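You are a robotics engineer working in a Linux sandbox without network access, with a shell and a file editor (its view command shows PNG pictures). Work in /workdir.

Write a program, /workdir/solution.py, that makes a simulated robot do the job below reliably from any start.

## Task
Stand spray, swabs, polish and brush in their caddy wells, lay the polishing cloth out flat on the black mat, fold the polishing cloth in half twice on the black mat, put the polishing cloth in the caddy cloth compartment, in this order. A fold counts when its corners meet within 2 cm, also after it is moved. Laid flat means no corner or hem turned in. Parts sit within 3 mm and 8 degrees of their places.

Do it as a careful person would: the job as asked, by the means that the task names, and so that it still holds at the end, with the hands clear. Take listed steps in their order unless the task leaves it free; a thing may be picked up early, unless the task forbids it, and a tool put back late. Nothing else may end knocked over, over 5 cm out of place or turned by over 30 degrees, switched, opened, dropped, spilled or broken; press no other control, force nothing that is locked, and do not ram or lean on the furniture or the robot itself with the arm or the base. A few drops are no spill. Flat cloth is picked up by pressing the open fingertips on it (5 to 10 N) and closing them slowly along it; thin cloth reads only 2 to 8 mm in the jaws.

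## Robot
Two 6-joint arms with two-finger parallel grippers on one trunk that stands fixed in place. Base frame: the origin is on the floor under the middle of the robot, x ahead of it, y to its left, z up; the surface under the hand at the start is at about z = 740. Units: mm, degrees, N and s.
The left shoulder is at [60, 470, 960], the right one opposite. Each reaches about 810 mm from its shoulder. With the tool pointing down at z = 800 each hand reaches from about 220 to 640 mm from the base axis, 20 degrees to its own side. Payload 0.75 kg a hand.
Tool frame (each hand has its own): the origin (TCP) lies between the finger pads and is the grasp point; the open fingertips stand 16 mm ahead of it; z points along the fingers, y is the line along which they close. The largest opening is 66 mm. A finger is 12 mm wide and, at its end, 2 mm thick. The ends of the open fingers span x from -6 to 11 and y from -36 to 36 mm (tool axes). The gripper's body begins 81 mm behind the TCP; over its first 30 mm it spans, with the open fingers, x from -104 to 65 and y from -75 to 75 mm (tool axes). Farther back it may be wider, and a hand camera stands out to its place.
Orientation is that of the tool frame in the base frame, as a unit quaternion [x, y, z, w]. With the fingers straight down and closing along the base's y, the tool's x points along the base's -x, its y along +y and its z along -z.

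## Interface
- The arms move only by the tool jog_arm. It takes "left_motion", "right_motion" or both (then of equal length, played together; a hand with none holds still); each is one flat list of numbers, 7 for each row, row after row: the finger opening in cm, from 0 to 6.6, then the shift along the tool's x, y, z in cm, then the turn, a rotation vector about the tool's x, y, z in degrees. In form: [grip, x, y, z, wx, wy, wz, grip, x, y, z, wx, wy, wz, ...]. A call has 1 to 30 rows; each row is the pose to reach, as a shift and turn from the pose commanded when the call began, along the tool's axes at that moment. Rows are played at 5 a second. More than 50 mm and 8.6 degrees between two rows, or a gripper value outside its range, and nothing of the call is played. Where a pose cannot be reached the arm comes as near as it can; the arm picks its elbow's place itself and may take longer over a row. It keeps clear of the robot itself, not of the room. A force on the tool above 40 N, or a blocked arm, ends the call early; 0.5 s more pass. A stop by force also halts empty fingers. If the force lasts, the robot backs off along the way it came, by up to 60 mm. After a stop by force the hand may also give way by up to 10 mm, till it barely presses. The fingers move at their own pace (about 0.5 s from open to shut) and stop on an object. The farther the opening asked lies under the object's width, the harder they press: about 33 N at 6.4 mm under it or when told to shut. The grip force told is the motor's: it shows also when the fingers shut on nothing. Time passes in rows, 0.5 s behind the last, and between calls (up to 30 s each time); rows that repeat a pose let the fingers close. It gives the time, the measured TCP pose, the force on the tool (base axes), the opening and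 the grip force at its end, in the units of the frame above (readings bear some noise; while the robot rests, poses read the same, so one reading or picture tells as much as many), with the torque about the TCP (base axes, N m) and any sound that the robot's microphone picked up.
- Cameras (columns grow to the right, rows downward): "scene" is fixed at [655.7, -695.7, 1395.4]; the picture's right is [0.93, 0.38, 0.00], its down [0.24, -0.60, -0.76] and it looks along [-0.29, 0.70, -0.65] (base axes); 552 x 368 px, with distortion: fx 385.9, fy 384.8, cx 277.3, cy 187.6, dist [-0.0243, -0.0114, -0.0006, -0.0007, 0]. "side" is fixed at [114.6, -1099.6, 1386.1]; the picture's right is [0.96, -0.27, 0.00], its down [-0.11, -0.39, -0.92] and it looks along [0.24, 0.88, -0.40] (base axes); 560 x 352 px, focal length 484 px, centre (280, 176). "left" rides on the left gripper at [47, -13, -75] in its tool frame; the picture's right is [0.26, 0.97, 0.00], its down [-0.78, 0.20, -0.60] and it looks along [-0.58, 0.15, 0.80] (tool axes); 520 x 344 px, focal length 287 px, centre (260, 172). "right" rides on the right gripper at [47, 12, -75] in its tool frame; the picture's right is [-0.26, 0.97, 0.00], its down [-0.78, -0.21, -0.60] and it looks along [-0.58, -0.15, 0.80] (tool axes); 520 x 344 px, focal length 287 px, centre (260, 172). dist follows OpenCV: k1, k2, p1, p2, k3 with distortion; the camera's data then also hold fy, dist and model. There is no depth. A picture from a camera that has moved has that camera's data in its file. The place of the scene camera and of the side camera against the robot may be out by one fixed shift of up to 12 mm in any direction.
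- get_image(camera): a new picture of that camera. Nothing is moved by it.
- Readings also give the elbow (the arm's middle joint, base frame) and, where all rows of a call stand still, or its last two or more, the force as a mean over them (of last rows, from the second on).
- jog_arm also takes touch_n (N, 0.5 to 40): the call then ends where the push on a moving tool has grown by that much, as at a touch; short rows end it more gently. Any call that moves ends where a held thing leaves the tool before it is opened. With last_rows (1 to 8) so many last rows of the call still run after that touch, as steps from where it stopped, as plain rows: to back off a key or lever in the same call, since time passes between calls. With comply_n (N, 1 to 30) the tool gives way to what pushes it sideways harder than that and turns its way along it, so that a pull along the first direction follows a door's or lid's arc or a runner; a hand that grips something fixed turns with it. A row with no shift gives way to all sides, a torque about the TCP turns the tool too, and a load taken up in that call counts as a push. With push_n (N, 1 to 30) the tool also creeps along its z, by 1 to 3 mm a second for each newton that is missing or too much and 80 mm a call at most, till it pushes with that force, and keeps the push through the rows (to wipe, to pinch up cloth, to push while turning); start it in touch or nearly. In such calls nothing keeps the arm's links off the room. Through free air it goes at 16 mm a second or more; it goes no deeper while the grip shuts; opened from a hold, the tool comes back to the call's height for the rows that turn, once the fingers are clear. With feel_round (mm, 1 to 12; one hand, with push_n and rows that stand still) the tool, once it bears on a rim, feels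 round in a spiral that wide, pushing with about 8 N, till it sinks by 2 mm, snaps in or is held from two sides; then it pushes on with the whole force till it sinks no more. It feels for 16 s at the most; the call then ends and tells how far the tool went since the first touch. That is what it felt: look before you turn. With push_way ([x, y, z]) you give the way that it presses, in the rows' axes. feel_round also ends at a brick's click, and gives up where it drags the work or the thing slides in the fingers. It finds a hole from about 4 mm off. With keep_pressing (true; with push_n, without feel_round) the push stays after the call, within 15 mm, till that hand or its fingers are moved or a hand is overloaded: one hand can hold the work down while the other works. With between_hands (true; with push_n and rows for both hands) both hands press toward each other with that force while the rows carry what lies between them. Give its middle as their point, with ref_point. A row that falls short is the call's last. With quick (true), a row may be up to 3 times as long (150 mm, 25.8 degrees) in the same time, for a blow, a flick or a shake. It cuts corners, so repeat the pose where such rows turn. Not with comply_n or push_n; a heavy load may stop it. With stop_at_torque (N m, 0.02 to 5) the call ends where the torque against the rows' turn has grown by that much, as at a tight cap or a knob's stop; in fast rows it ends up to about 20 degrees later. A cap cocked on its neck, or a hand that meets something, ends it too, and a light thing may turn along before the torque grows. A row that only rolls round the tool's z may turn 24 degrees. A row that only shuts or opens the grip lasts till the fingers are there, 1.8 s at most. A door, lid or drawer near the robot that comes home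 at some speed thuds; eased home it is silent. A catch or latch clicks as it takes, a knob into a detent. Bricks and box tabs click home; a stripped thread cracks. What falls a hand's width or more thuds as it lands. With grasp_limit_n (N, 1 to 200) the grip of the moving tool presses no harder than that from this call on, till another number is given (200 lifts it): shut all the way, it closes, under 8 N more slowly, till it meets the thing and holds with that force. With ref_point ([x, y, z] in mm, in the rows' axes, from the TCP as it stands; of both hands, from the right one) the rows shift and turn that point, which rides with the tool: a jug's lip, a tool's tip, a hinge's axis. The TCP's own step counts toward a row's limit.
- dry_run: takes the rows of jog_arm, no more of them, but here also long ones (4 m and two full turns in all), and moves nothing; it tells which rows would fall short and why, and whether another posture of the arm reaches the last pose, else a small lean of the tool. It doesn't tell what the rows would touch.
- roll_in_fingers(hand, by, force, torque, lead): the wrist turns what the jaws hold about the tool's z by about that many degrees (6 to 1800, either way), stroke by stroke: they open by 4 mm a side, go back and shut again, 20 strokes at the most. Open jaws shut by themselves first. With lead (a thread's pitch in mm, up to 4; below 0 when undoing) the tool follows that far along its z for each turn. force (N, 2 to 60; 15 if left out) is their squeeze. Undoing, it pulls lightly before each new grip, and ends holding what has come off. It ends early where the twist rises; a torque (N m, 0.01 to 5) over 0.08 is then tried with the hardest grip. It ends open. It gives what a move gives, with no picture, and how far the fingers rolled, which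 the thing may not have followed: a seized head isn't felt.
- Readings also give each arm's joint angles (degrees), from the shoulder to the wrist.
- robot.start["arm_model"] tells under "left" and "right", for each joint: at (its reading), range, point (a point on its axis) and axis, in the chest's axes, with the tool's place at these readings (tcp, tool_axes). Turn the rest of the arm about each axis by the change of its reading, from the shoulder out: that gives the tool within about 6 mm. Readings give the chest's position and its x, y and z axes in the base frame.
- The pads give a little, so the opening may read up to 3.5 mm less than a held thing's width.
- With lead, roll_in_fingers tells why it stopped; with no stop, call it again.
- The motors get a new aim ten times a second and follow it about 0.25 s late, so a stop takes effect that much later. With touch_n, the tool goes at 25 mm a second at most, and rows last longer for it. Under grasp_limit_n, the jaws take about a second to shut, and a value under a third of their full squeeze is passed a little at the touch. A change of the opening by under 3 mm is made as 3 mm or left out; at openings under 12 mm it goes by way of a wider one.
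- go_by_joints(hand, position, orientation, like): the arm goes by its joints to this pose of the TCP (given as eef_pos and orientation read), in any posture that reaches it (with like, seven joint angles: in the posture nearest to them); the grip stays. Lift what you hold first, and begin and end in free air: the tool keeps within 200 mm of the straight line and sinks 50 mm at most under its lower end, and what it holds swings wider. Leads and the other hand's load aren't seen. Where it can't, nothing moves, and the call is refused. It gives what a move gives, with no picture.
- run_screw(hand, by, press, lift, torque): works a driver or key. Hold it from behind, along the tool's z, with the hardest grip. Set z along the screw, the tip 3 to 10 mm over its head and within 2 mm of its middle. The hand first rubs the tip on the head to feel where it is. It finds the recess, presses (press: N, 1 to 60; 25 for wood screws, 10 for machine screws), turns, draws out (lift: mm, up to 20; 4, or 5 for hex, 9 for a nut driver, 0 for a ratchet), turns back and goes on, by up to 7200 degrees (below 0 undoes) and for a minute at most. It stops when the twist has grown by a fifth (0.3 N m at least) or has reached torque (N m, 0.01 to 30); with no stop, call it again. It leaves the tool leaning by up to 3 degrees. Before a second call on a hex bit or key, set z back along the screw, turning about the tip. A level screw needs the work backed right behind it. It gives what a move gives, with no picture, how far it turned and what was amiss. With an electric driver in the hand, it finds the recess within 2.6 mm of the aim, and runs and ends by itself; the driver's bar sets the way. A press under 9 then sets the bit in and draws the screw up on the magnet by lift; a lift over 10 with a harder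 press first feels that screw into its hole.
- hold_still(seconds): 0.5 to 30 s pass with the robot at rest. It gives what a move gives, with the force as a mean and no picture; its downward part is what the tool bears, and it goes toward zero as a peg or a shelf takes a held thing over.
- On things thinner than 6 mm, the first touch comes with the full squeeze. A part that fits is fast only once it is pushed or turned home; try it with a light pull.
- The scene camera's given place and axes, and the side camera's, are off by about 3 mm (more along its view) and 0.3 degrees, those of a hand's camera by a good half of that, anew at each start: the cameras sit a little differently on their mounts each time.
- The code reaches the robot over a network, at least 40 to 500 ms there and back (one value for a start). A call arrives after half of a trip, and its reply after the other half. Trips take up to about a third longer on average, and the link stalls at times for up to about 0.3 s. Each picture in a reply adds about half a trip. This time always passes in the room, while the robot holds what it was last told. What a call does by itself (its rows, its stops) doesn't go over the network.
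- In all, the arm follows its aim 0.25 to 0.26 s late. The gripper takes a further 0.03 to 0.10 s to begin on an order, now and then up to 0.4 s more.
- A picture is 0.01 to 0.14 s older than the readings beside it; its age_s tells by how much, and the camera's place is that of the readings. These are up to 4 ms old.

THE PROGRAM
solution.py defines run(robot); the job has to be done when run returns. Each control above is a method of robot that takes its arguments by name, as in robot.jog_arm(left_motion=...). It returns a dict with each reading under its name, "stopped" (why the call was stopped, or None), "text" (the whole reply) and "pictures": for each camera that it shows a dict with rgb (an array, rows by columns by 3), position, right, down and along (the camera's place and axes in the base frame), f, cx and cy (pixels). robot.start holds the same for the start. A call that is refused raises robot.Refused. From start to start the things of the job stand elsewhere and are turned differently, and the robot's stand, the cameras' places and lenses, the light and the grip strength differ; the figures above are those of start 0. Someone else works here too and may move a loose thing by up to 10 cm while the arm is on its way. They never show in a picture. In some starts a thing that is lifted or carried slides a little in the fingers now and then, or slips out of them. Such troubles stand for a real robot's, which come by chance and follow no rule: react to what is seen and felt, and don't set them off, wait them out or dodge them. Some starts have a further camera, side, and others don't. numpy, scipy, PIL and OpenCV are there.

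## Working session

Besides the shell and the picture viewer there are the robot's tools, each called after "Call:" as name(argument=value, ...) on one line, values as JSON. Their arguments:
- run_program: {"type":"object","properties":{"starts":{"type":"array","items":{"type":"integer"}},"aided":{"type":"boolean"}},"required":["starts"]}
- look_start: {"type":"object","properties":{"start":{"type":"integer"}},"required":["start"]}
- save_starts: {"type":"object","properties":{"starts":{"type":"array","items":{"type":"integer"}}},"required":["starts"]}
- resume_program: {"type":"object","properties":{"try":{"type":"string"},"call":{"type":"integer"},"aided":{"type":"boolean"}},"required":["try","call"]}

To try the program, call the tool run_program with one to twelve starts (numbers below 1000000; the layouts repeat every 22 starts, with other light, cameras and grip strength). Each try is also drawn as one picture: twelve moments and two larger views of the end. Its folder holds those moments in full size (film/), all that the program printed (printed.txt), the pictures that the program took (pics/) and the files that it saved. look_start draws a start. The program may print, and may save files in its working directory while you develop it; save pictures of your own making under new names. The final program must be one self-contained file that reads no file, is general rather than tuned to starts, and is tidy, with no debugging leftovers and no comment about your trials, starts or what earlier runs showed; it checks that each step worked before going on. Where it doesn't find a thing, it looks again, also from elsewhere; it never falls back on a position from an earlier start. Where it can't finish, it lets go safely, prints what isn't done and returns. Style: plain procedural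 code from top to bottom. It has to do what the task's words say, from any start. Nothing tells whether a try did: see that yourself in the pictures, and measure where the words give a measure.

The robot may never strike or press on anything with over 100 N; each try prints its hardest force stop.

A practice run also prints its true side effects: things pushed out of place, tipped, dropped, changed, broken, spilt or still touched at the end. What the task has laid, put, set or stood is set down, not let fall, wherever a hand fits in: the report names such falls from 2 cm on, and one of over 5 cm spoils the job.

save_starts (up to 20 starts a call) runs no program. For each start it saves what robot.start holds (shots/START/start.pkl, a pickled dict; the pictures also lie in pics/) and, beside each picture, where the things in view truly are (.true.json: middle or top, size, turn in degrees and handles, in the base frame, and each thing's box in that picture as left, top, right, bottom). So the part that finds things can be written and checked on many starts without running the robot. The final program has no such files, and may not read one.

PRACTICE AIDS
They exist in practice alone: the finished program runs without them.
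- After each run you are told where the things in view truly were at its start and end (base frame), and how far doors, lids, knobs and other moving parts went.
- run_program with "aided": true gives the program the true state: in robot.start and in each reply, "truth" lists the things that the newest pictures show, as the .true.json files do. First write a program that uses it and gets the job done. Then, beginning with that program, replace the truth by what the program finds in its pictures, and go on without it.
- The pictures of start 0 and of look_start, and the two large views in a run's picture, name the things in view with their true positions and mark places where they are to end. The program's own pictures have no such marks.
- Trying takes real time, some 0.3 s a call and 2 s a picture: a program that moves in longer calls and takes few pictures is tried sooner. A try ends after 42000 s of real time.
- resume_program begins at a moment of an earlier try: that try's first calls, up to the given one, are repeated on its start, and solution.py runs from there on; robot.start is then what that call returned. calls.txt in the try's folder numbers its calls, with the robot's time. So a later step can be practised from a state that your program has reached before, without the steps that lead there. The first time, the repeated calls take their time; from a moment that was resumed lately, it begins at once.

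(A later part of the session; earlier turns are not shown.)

```bash
cd /workdir && cmp solution.py dev/final_060.py && echo same; cat dev/stages.py; R=$(ls -d runs/060_start* | grep -v 1031); for k in 0 1 3 -1; do python3 dev/stages.py view/s060_$k.png $k $R; done; ls -la view/s060_*; for r in runs/060_start*; do echo $r: $(cat $r/printed.txt | head -5); done
```

```text
same
"""stages.py out stage rundirs: one hand picture per run at a stage (0 flat, 1 half, 2 quarter, 3 squared, -1 end), found by the long fold-2 gap"""
import sys,glob,json,cv2,numpy as np
out,stage=sys.argv[1],int(sys.argv[2]); tiles=[]
num=lambda p:int(p.split('/')[-1].split('_')[0])
for d in sys.argv[3:]:
    P=sorted(glob.glob(d+'/pics/*.png'),key=num); sc=[num(p) for p in P if 'scene' in p][2:]
    gaps=np.diff(sc); k=np.flatnonzero(gaps>66)[-1]
    n=sc[-1] if stage<0 else sc[k-1+stage]
    best=None
    for p in [p for p in P if n<num(p)<=n+12][:4]:
        im=cv2.imread(p); f=im.astype(float); m=((f[...,0]-f[...,2])/(f.mean(2)+10)>0.25)&(f[...,0]>=f[...,1]-4)&(f.mean(2)>90)
        _,lab,st,ce=cv2.connectedComponentsWithStats(m.astype(np.uint8)); i=1+st[1:,4].argmax()
        c=json.load(open(p[:-3]+'json')); R=np.array([c['right'],c['down'],c['along']]); o=np.array(c['position'])
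        ys,xs=np.nonzero(lab==i); r=np.c_[(xs-c['cx'])/c['f'],(ys-c['cy'])/c['f'],np.ones(len(xs))]@R; t=(742-o[2])/r[:,2]; w=o+r*t[:,None]
        area=(t**3).sum()/abs(742-o[2])/c['f']**2
        if best is None or area>best[0]: best=(area,im,R,o,c,(w[:,:2].min(0)+w[:,:2].max(0))/2)
    _,im,R,o,c,mid=best; half=(200,190,125,125,150)[stage]; N=400
    g=np.linspace(half,-half,N); X,Y=np.meshgrid(g+mid[0],g+mid[1],indexing='ij'); l=(np.stack([X,Y,X*0+742],-1)-o)@R.T
    t=cv2.remap(im,(l[...,0]/l[...,2]*c['f']+c['cx']).astype(np.float32),(l[...,1]/l[...,2]*c['f']+c['cy']).astype(np.float32),cv2.INTER_CUBIC)
    cv2.putText(t,f"{d.split('start')[-1]} @{n}",(4,16),0,0.55,(0,255,255),1); tiles.append(t)
tiles+=[tiles[0]*0]*(-len(tiles)%4)
cv2.imwrite(out,np.vstack([np.hstack(tiles[i:i+4]) for i in range(0,len(tiles),4)]))
-rw-r--r-- 1 agent agent 2223436 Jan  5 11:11 view/s060_-1.png
-rw-r--r-- 1 agent agent 2297559 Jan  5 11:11 view/s060_0.png
-rw-r--r-- 1 agent agent 2153936 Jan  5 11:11 view/s060_1.png
-rw-r--r-- 1 agent agent 1804056 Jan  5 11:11 view/s060_3.png
runs/060_start1025:
runs/060_start1026:
runs/060_start1027:
runs/060_start1028:
runs/060_start1029:
runs/060_start1030:
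runs/060_start1031: Not done: polish, brush, polishing cloth (the polish would not go into its well)
runs/060_start1032:
runs/060_start1033:
runs/060_start1034:
runs/060_start1035:
runs/060_start1036:
```

View /workdir/view/s060_0.png

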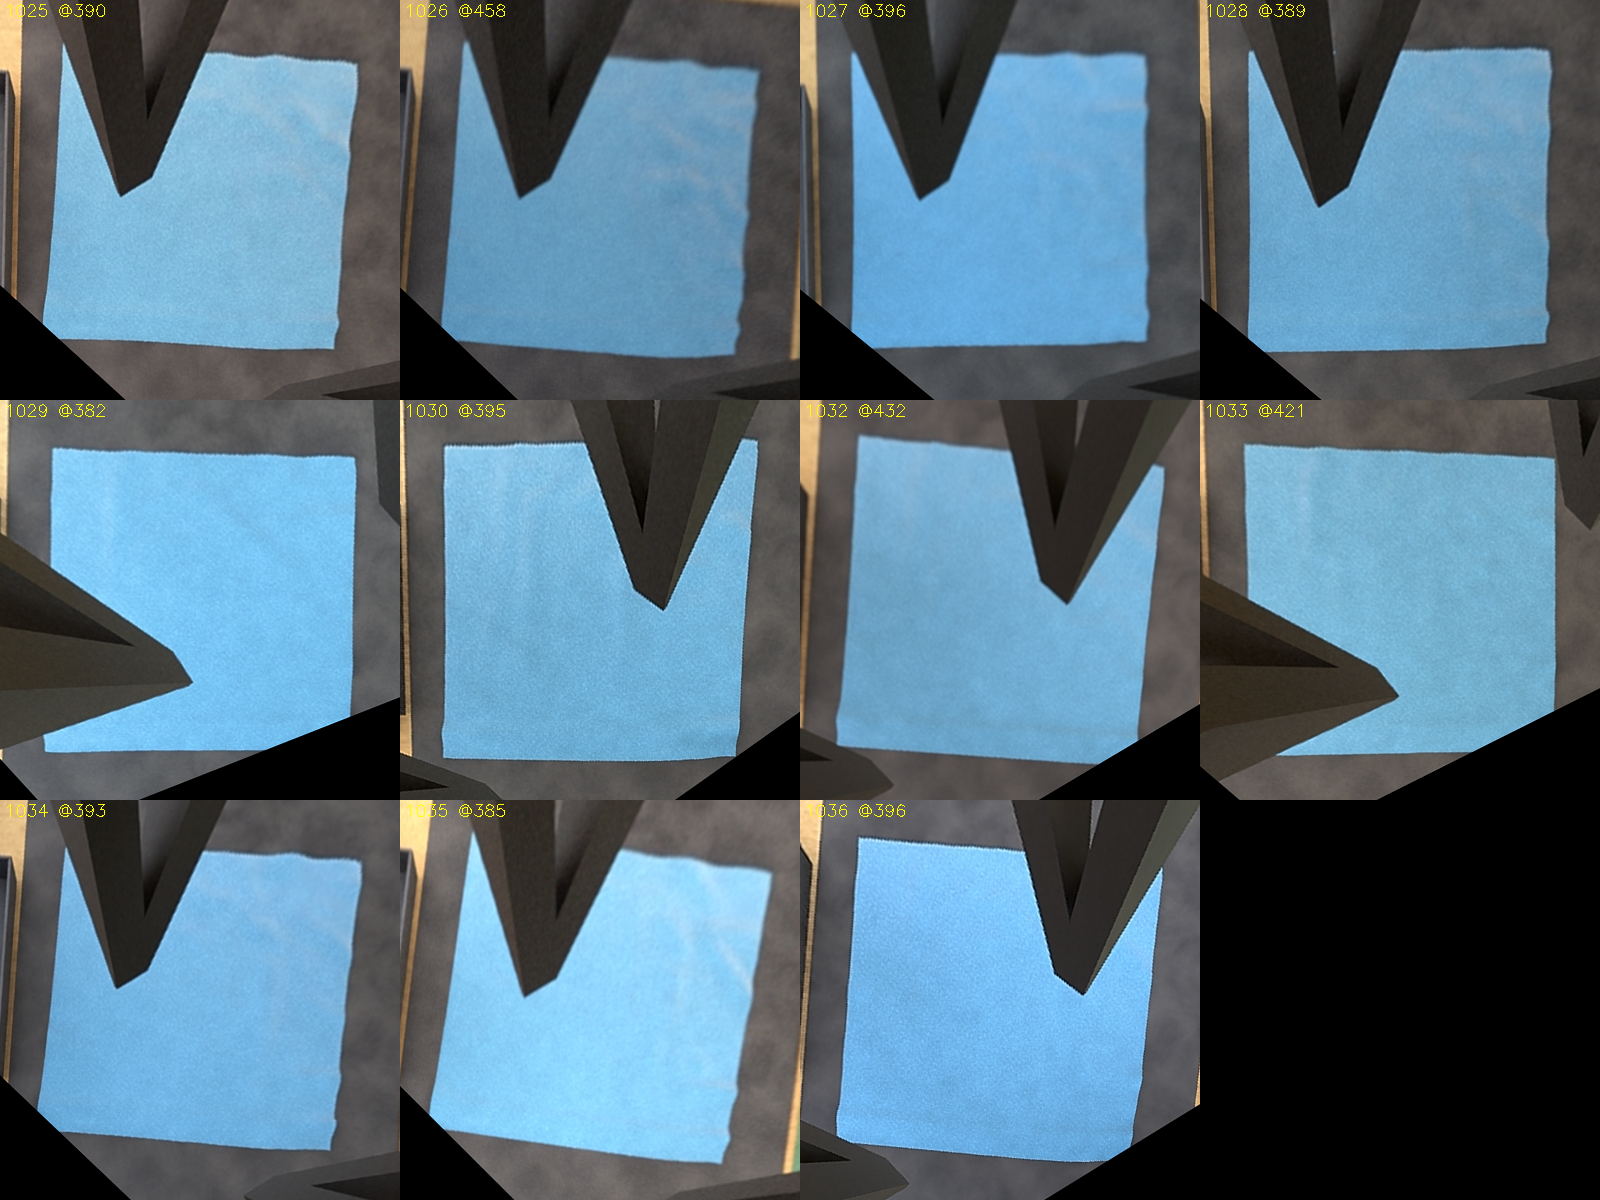

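View /workdir/view/s060_1.png

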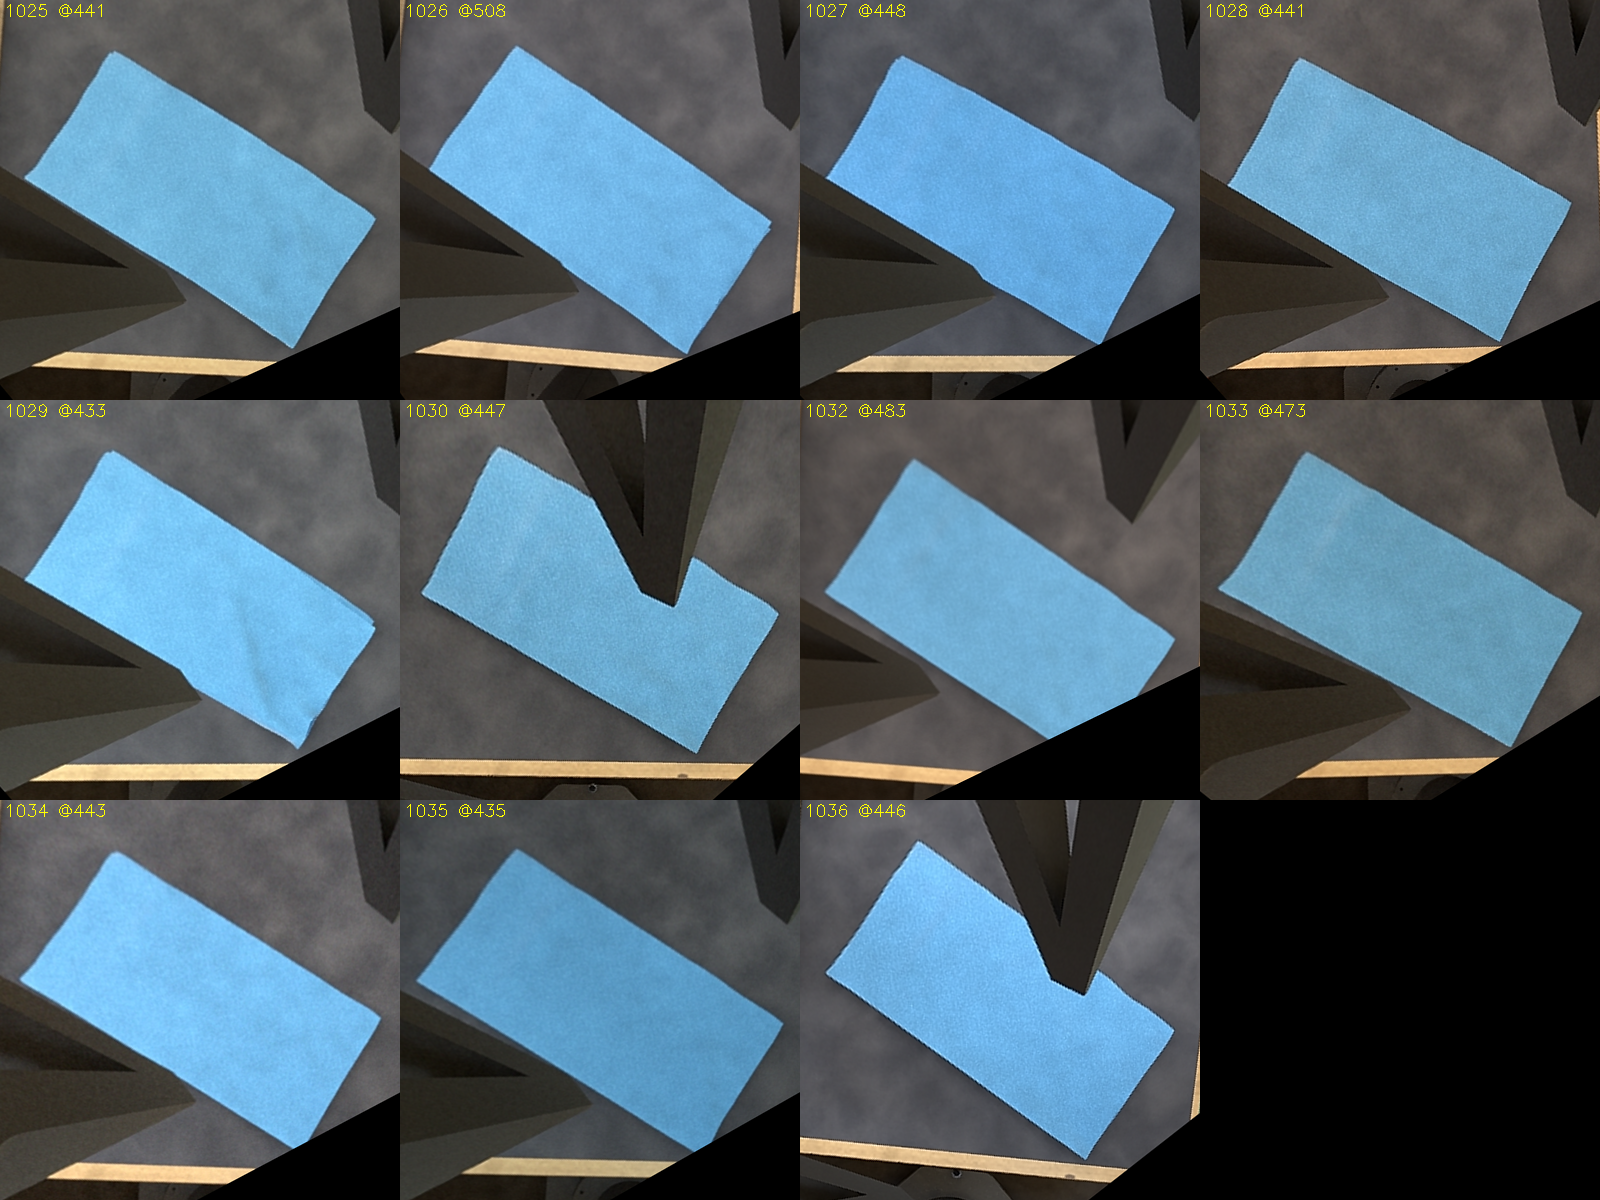

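View /workdir/view/s060_3.png

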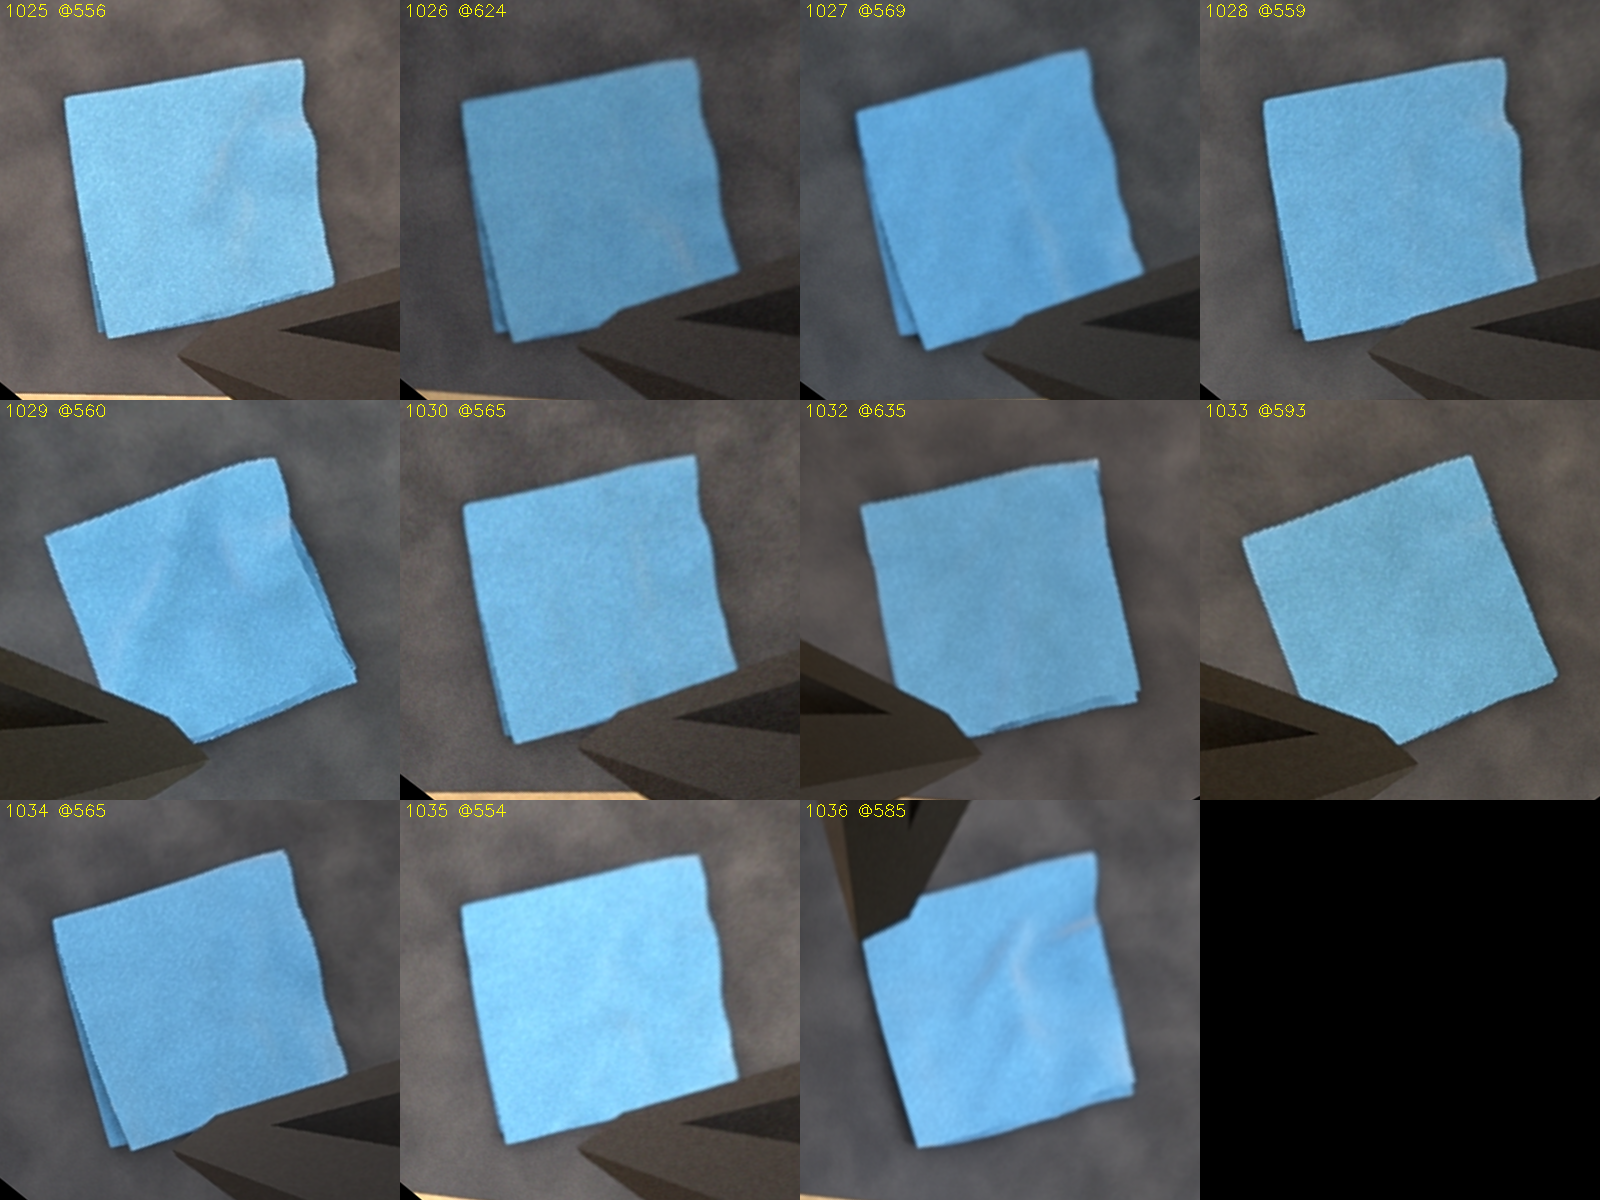

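View /workdir/view/s060_-1.png

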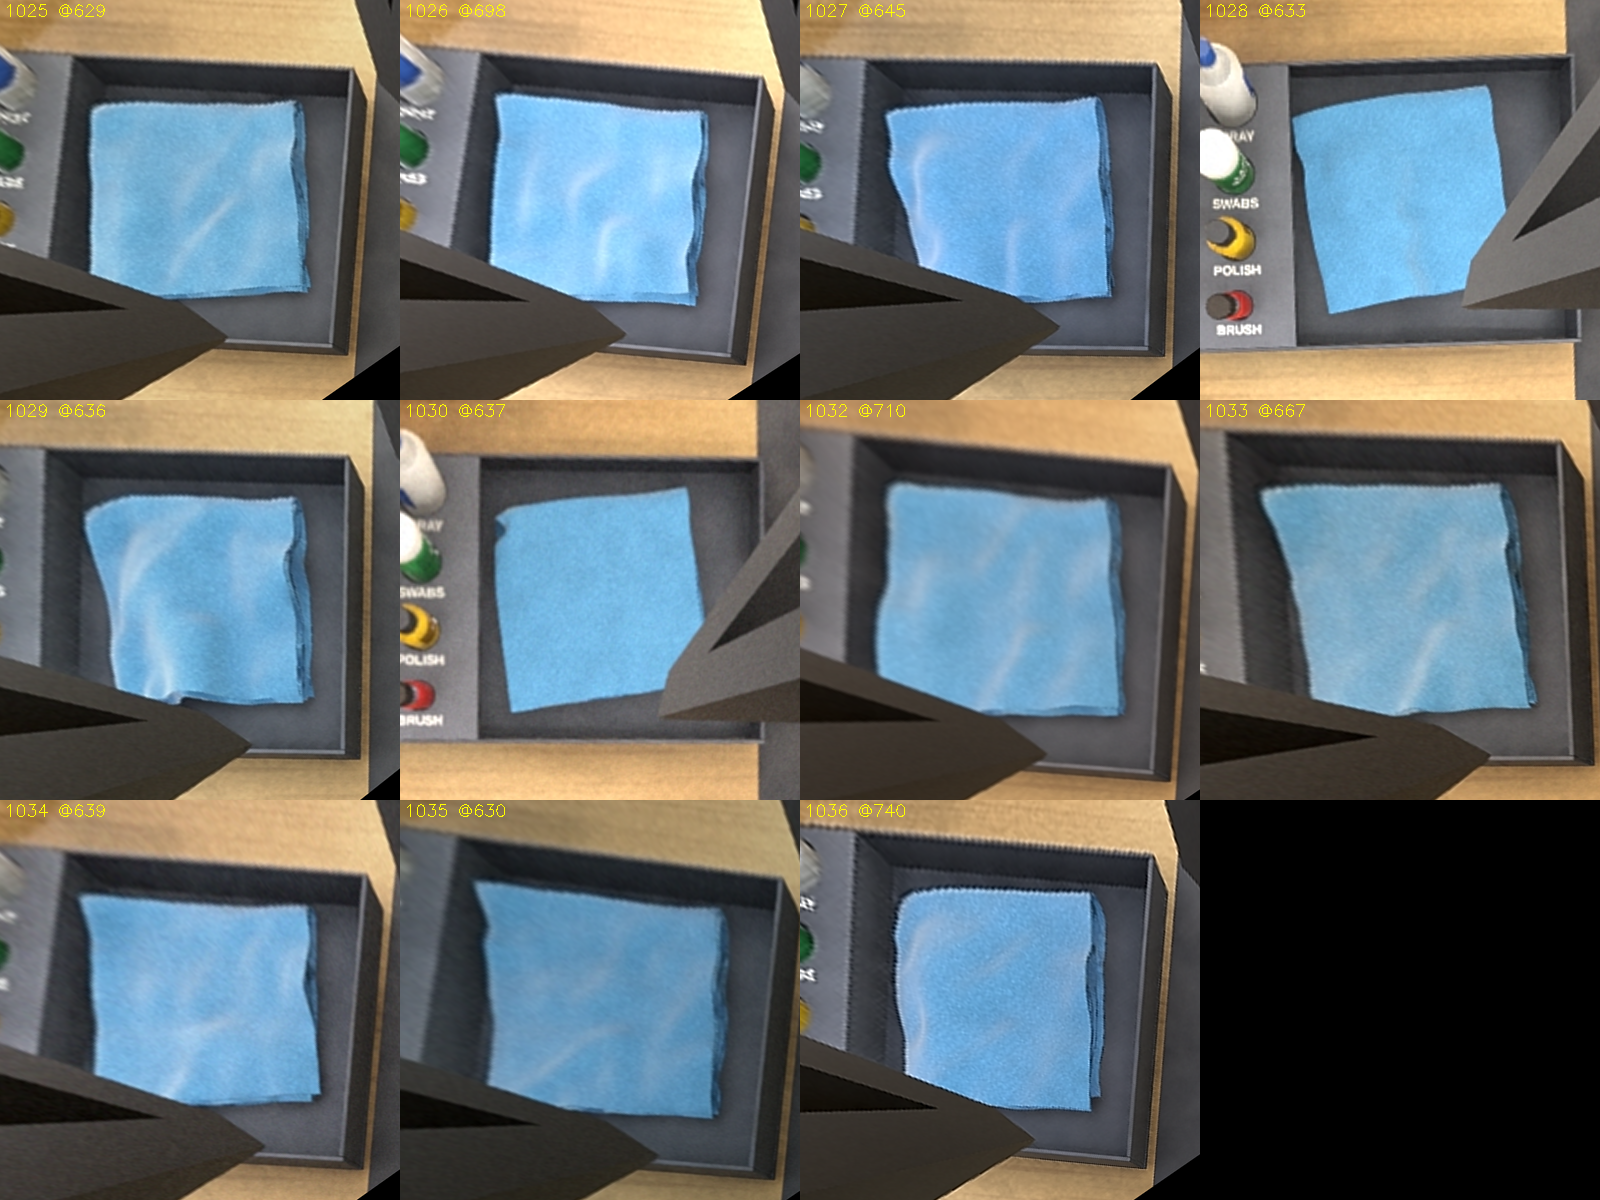

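```bash
cd /workdir; cat dev/t_lie.py; echo ------; cat dev/v2.py; echo ------; cat dev/b.sh; echo ------; cat src/z_main.py; echo ------; cat dev/tail.py; echo -----; tail -60 src/d_cloth.py; nproc; free -g; ls -la view/lie_*
```

```text
import pickle,glob,numpy as np,sys,time
exec(open('view/f.py').read())
def postures(views,name,centre,half):
    out=[]
    s,foot,axis=search_bottle(views,name,centre,half)
    if s>0.25: out.append(('S',foot,axis))
    s,foot,axis=search_bottle(views,name,centre,half,True)
    top=BOTTLES[name].body[2]
    if s>0.25:
        for sign in (1,-1):
            for slide in (-12,-4,4,12): out.append(('L',foot+(top/2+slide)*axis-sign*top/2*axis,sign*axis))
    res=[]
    for k,foot,axis in out:
        Q=[]
        for v in views:
            foot,axis,q=fit_bottle(v,name,foot,axis,3*np.eye(3)[:2],[0.1*UP]); Q.append(q)
        res.append((np.mean(sorted(Q)[-2:]),k,foot,axis))
    return res
from multiprocessing import Pool
def one(f):
    L=[]
    for d,i,n,a,vs in pickle.load(open(f,'rb'))[0]:
        if len(vs)>1: continue
        t0=time.time(); R=postures(vs,n,a['centre'][:2],(90,90))
        if not R: L.append(f'{d} {i} {n} nothing'); continue
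        q,k,foot,axis=max(R,key=lambda r:r[0]); err=norm((foot+axis*BOTTLES[n].cap[2]/2-a['centre'])[:2])
        qs=max([r[0] for r in R if r[1]=='S'],default=0); ql=max([r[0] for r in R if r[1]=='L'],default=0); rev=max([r[0] for r in R if r[3]@axis<-.5],default=0)
        ok=(k=='L')==(a['tilt']>30) and err<9
        L.append(f"{'ok ' if ok else 'BAD'} {d} {i} {n} t{a['tilt']} {k} err{err:.0f} S{qs:.2f} L{ql:.2f} rev{rev:.2f} {time.time()-t0:.1f}s")
    return L
print('\n'.join(sum(Pool(2).map(one,sorted(glob.glob('view/lie_*.pkl'))),[])))
------
def topple(name,rng):
    if not S.bottles.get(name): survey()
    if not (S.bottles[name] and S.bottles[name][1][2]>.5 and (held:=pick_standing(name))): return
    p,axes=pose('left'); foot=p+axes@held[0]
    for _ in range(30):
        way=rng.uniform(0,6.3); a=tipped(axes,way+np.pi,0.42); g=foot+10*UP-a@held[0]
        if reachable('left',g,a) and to_frame(frame('mat'),foot[:2]+60*direction(way))[0]>-225: break
    go('left',p+12*UP); go('left',g,a); set_grip('left',56); go('left',at(g,TABLE+170)); set_grip('left',OPEN)
    snap('scene'); dbg('TRY toppled',name,truth(TRUE[name])); S.bottles[name]=None
def run(robot):
    begin(robot); rng=np.random.default_rng(START)
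    park(*HANDS); find_mat(); find_caddy()
    for k,name in enumerate(BOTTLES):
        try:
            if (k+START)%4: topple(name,rng)
            stand_bottle(name)
        except Unfinished as e: dbg('TRY FAIL',e)
        if len(_LOG)>750: break
    park(*HANDS)
------
cd /workdir; dev/build.sh src/a_core.py src/c_see.py src/b_bottles.py src/c_hands.py src/d_cloth.py src/z_main.py dev/common.py ${1:-dev/v.py}
------


# ---------------------------------------------------------------- the job

def set_down():
    """Lowers whatever a hand still holds till it bears on something, and lets go of it."""
    for hand in HANDS:
        if S.opening[hand] < 1 and grip_width(hand) > 0.7:
            creep(hand, at(pose(hand)[0], TABLE + TIP + 8), aim(hand)[1], 6, free_above=np.inf)
            set_grip(hand, min(grip_width(hand) + 22, OPEN))


def run(robot):
    begin(robot); variant(STARTS.index(START))
    try:
        park(*HANDS)
        find_mat()
        find_caddy()
        for name in BOTTLES:
            stand_bottle(name)
        fold_and_stow_cloth()
    except (Unfinished, robot.Refused) as reason:
        set_down()
        undone = [name for name in BOTTLES if name not in S.filled] + ["polishing cloth"]
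        print(f"Not done: {', '.join(undone)} ({reason})")
    park(*HANDS)
------

# ================= development harness
import pickle as _pickle, traceback as _tb, time as _time
np.set_printoptions(precision=1, suppress=True, linewidth=220)
_LOG = []; _OUT = []
def dbg(*a):
    s = f"[{len(_LOG)} t{S.reading['time_s']:.0f}] " + " ".join(f"{x:.2f}" if isinstance(x, (float, np.floating)) else str(x) for x in a)
    _OUT.append(s)
    if getattr(S, 'echo', False): print(s)
def truth(name):
    for t in getattr(S, 'truth', []):
        if t['name'].startswith(name): return t
def tcloth():
    t = truth('polishing')
    return (np.array(t['own_corners']).astype(int).tolist(), t['lies_open'], t['top_z']) if t else None
TRUE = {'spray': 'spray', 'swabs': 'swab', 'polish': 'polish b', 'brush': 'lens'}
def checkpoint(name, **extra):
    dbg('CHECKPOINT', name); _pickle.dump(({k: v for k, v in vars(S).items() if k not in ('robot', 'views')}, extra), open(f'cp_{name}.pkl', 'wb'))
def restore(robot, path):
    st, extra = _pickle.load(open('/workdir/runs/' + path, 'rb')); vars(S).update(st); S.robot = robot; return extra
class _Proxy:
    def __init__(self, robot):
        self._r = robot; self.start = robot.start; self.Refused = robot.Refused
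        S.truth = robot.start.get('truth', [])
    def __getattr__(self, name):
        def call(**kw):
            r = getattr(self._r, name)(**kw)
            if 'truth' in r: S.truth = r['truth']
            slim = dict(r); slim['pictures'] = {k: {a: b for a, b in p.items() if a != 'rgb'} for k, p in r.get('pictures', {}).items()}
            if name != 'dry_run':
                _LOG.append((name, kw, slim))
                extra = [l for l in r.get('text', '').split('\n') if l and not l.startswith(('left_', 'right_', 'chest', 'time_s', 'taken', 'stops so far', 'stopped in', 'left joints', 'right joints'))]
                if extra or r.get('stopped'): dbg('   REPLY', r.get('stopped'), extra)
            return r
        return call
_run = run
def run(robot):
    t0 = _time.time()
    try: _run(_Proxy(robot))
    except Exception:
        _OUT.append(_tb.format_exc()); print(_tb.format_exc()[-60:])
    finally:
        _OUT.append(f'real {_time.time() - t0:.0f}')
        _pickle.dump((robot.start, _LOG, {k: v for k, v in vars(S).items() if k not in ('robot', 'views')}), open('log.pkl', 'wb')); open('dbg.txt', 'w').write('\n'.join(_OUT) + '\n')
-----


def is_half(cloth, box):
    return 0.44 < cloth.share < 0.56 and box.depth < 158 and 280 < box.width < 310 and box.dents.max() < 13


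def is_quarter(cloth, box):
    return 0.23 < cloth.share < 0.3 and max(box.depth, box.width) < 176 and box.dents[1:].max() < 25


def in_compartment(cloth):
    dbg("in_compartment", to_frame(frame("caddy"), cloth.middle) - COMPARTMENT, (to_frame(frame("caddy"), cloth.edge) - COMPARTMENT).min(0), (to_frame(frame("caddy"), cloth.edge) - COMPARTMENT).max(0))
    return (np.abs(to_frame(frame("caddy"), cloth.middle) - COMPARTMENT) < 45).all()


def fold_and_stow_cloth():
    """Looks at the cloth, takes the step that its shape calls for, and looks again."""
    folds, history, dice = 0, [], np.random.default_rng(0)
    S.held, S.ironed, S.hem_way = [], [], frame("mat")[2] - ASKEW
    for _ in range(V["steps"]):
        park(*HANDS)
        loosen("caddy", 3, 0.02)
        cloth = see_cloth()
        if not cloth:
            raise Unfinished("the cloth was not found")
        folds = min(folds, 0 if cloth.share > 0.7 else 1 if cloth.share > 0.38 else 2)
        stowed = folds == 2 and in_compartment(cloth)
        if stowed:
            cloth = map_cloth(cloth.views, CADDY_FLOOR + 2)
        box = fit_box(cloth, (frame("mat")[2], S.hem_way, BACKWARDS)[folds])
        misses = len(list(takewhile(lambda step: step == "miss", history[::-1])))
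        last = history[-1 - misses] if len(history) > misses else None
        report(history, cloth, box); checkpoint(str(len(history)), history=history, folds=folds)
        halved = folds and last in ("fold1", "straighten") and is_half(cloth, box)
        rucked = last == "slip" or box.sides[1::2].min() < 286 and history[-2:] != 2 * ["straighten"]
        folded = last in ("fold2", "square", "stow") and is_quarter(cloth, box)
        ragged = last != "square" or box.dents[2] > 6 and history[-2:] != 2 * ["square"]
        if stop_here(history, cloth, box): return
        if folded and ragged and misses < 2 and (step := square_up(cloth, box)):
            folds = 2
        elif stowed and folded:
            return
        elif stowed:
            raise Unfinished("the folds have opened in the compartment")
        elif folded and stow(cloth, box):
            step = "stow"
        elif last != "turn" and (step := flatten(cloth, box, history)):
            folds = 0
        elif last != "turn" and is_flat(cloth, box, 19) and (step := fold_first(cloth, box)):
            folds = 1
        elif halved and misses < 3 and (step := fold_second(cloth, box)):
            folds = 2 if step == "fold2" else 1
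        elif folds == 1 and rucked and straighten(cloth, box):
            step = "straighten"
        elif folds and misses < 4 and (step := unfold(cloth, box, folds, misses)):
            folds *= step in ("miss", "unfold")
        else:
            folds, step = 0, open_up(cloth, fit_box(cloth, frame("mat")[2]), last, dice)
        history.append(step)
    raise Unfinished("the cloth is not folded and stowed")
2
               total        used        free      shared  buff/cache   available
Mem:               3           0           3           0           0           3
Swap:              0           0           0
-rw-r--r-- 1 agent agent 338322647 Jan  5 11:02 view/lie_22044.pkl
-rw-r--r-- 1 agent agent 332776479 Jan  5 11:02 view/lie_22045.pkl
-rw-r--r-- 1 agent agent 338322640 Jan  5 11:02 view/lie_22046.pkl
-rw-r--r-- 1 agent agent 210758846 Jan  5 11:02 view/lie_22048.pkl
-rw-r--r-- 1 agent agent 205212467 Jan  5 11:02 view/lie_22049.pkl
-rw-r--r-- 1 agent agent 199666079 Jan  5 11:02 view/lie_22051.pkl
-rw-r--r-- 1 agent agent 177481525 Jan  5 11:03 view/lie_22054.pkl
-rw-r--r-- 1 agent agent 338322663 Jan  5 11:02 view/lie_22055.pkl
-rw-r--r-- 1 agent agent 238489775 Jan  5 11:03 view/lie_22057.pkl
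-rw-r--r-- 1 agent agent 377146311 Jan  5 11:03 view/lie_22058.pkl
-rw-r--r-- 1 agent agent 377146331 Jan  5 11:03 view/lie_22060.pkl
-rw-r--r-- 1 agent agent 260675481 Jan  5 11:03 view/lie_22063.pkl
```

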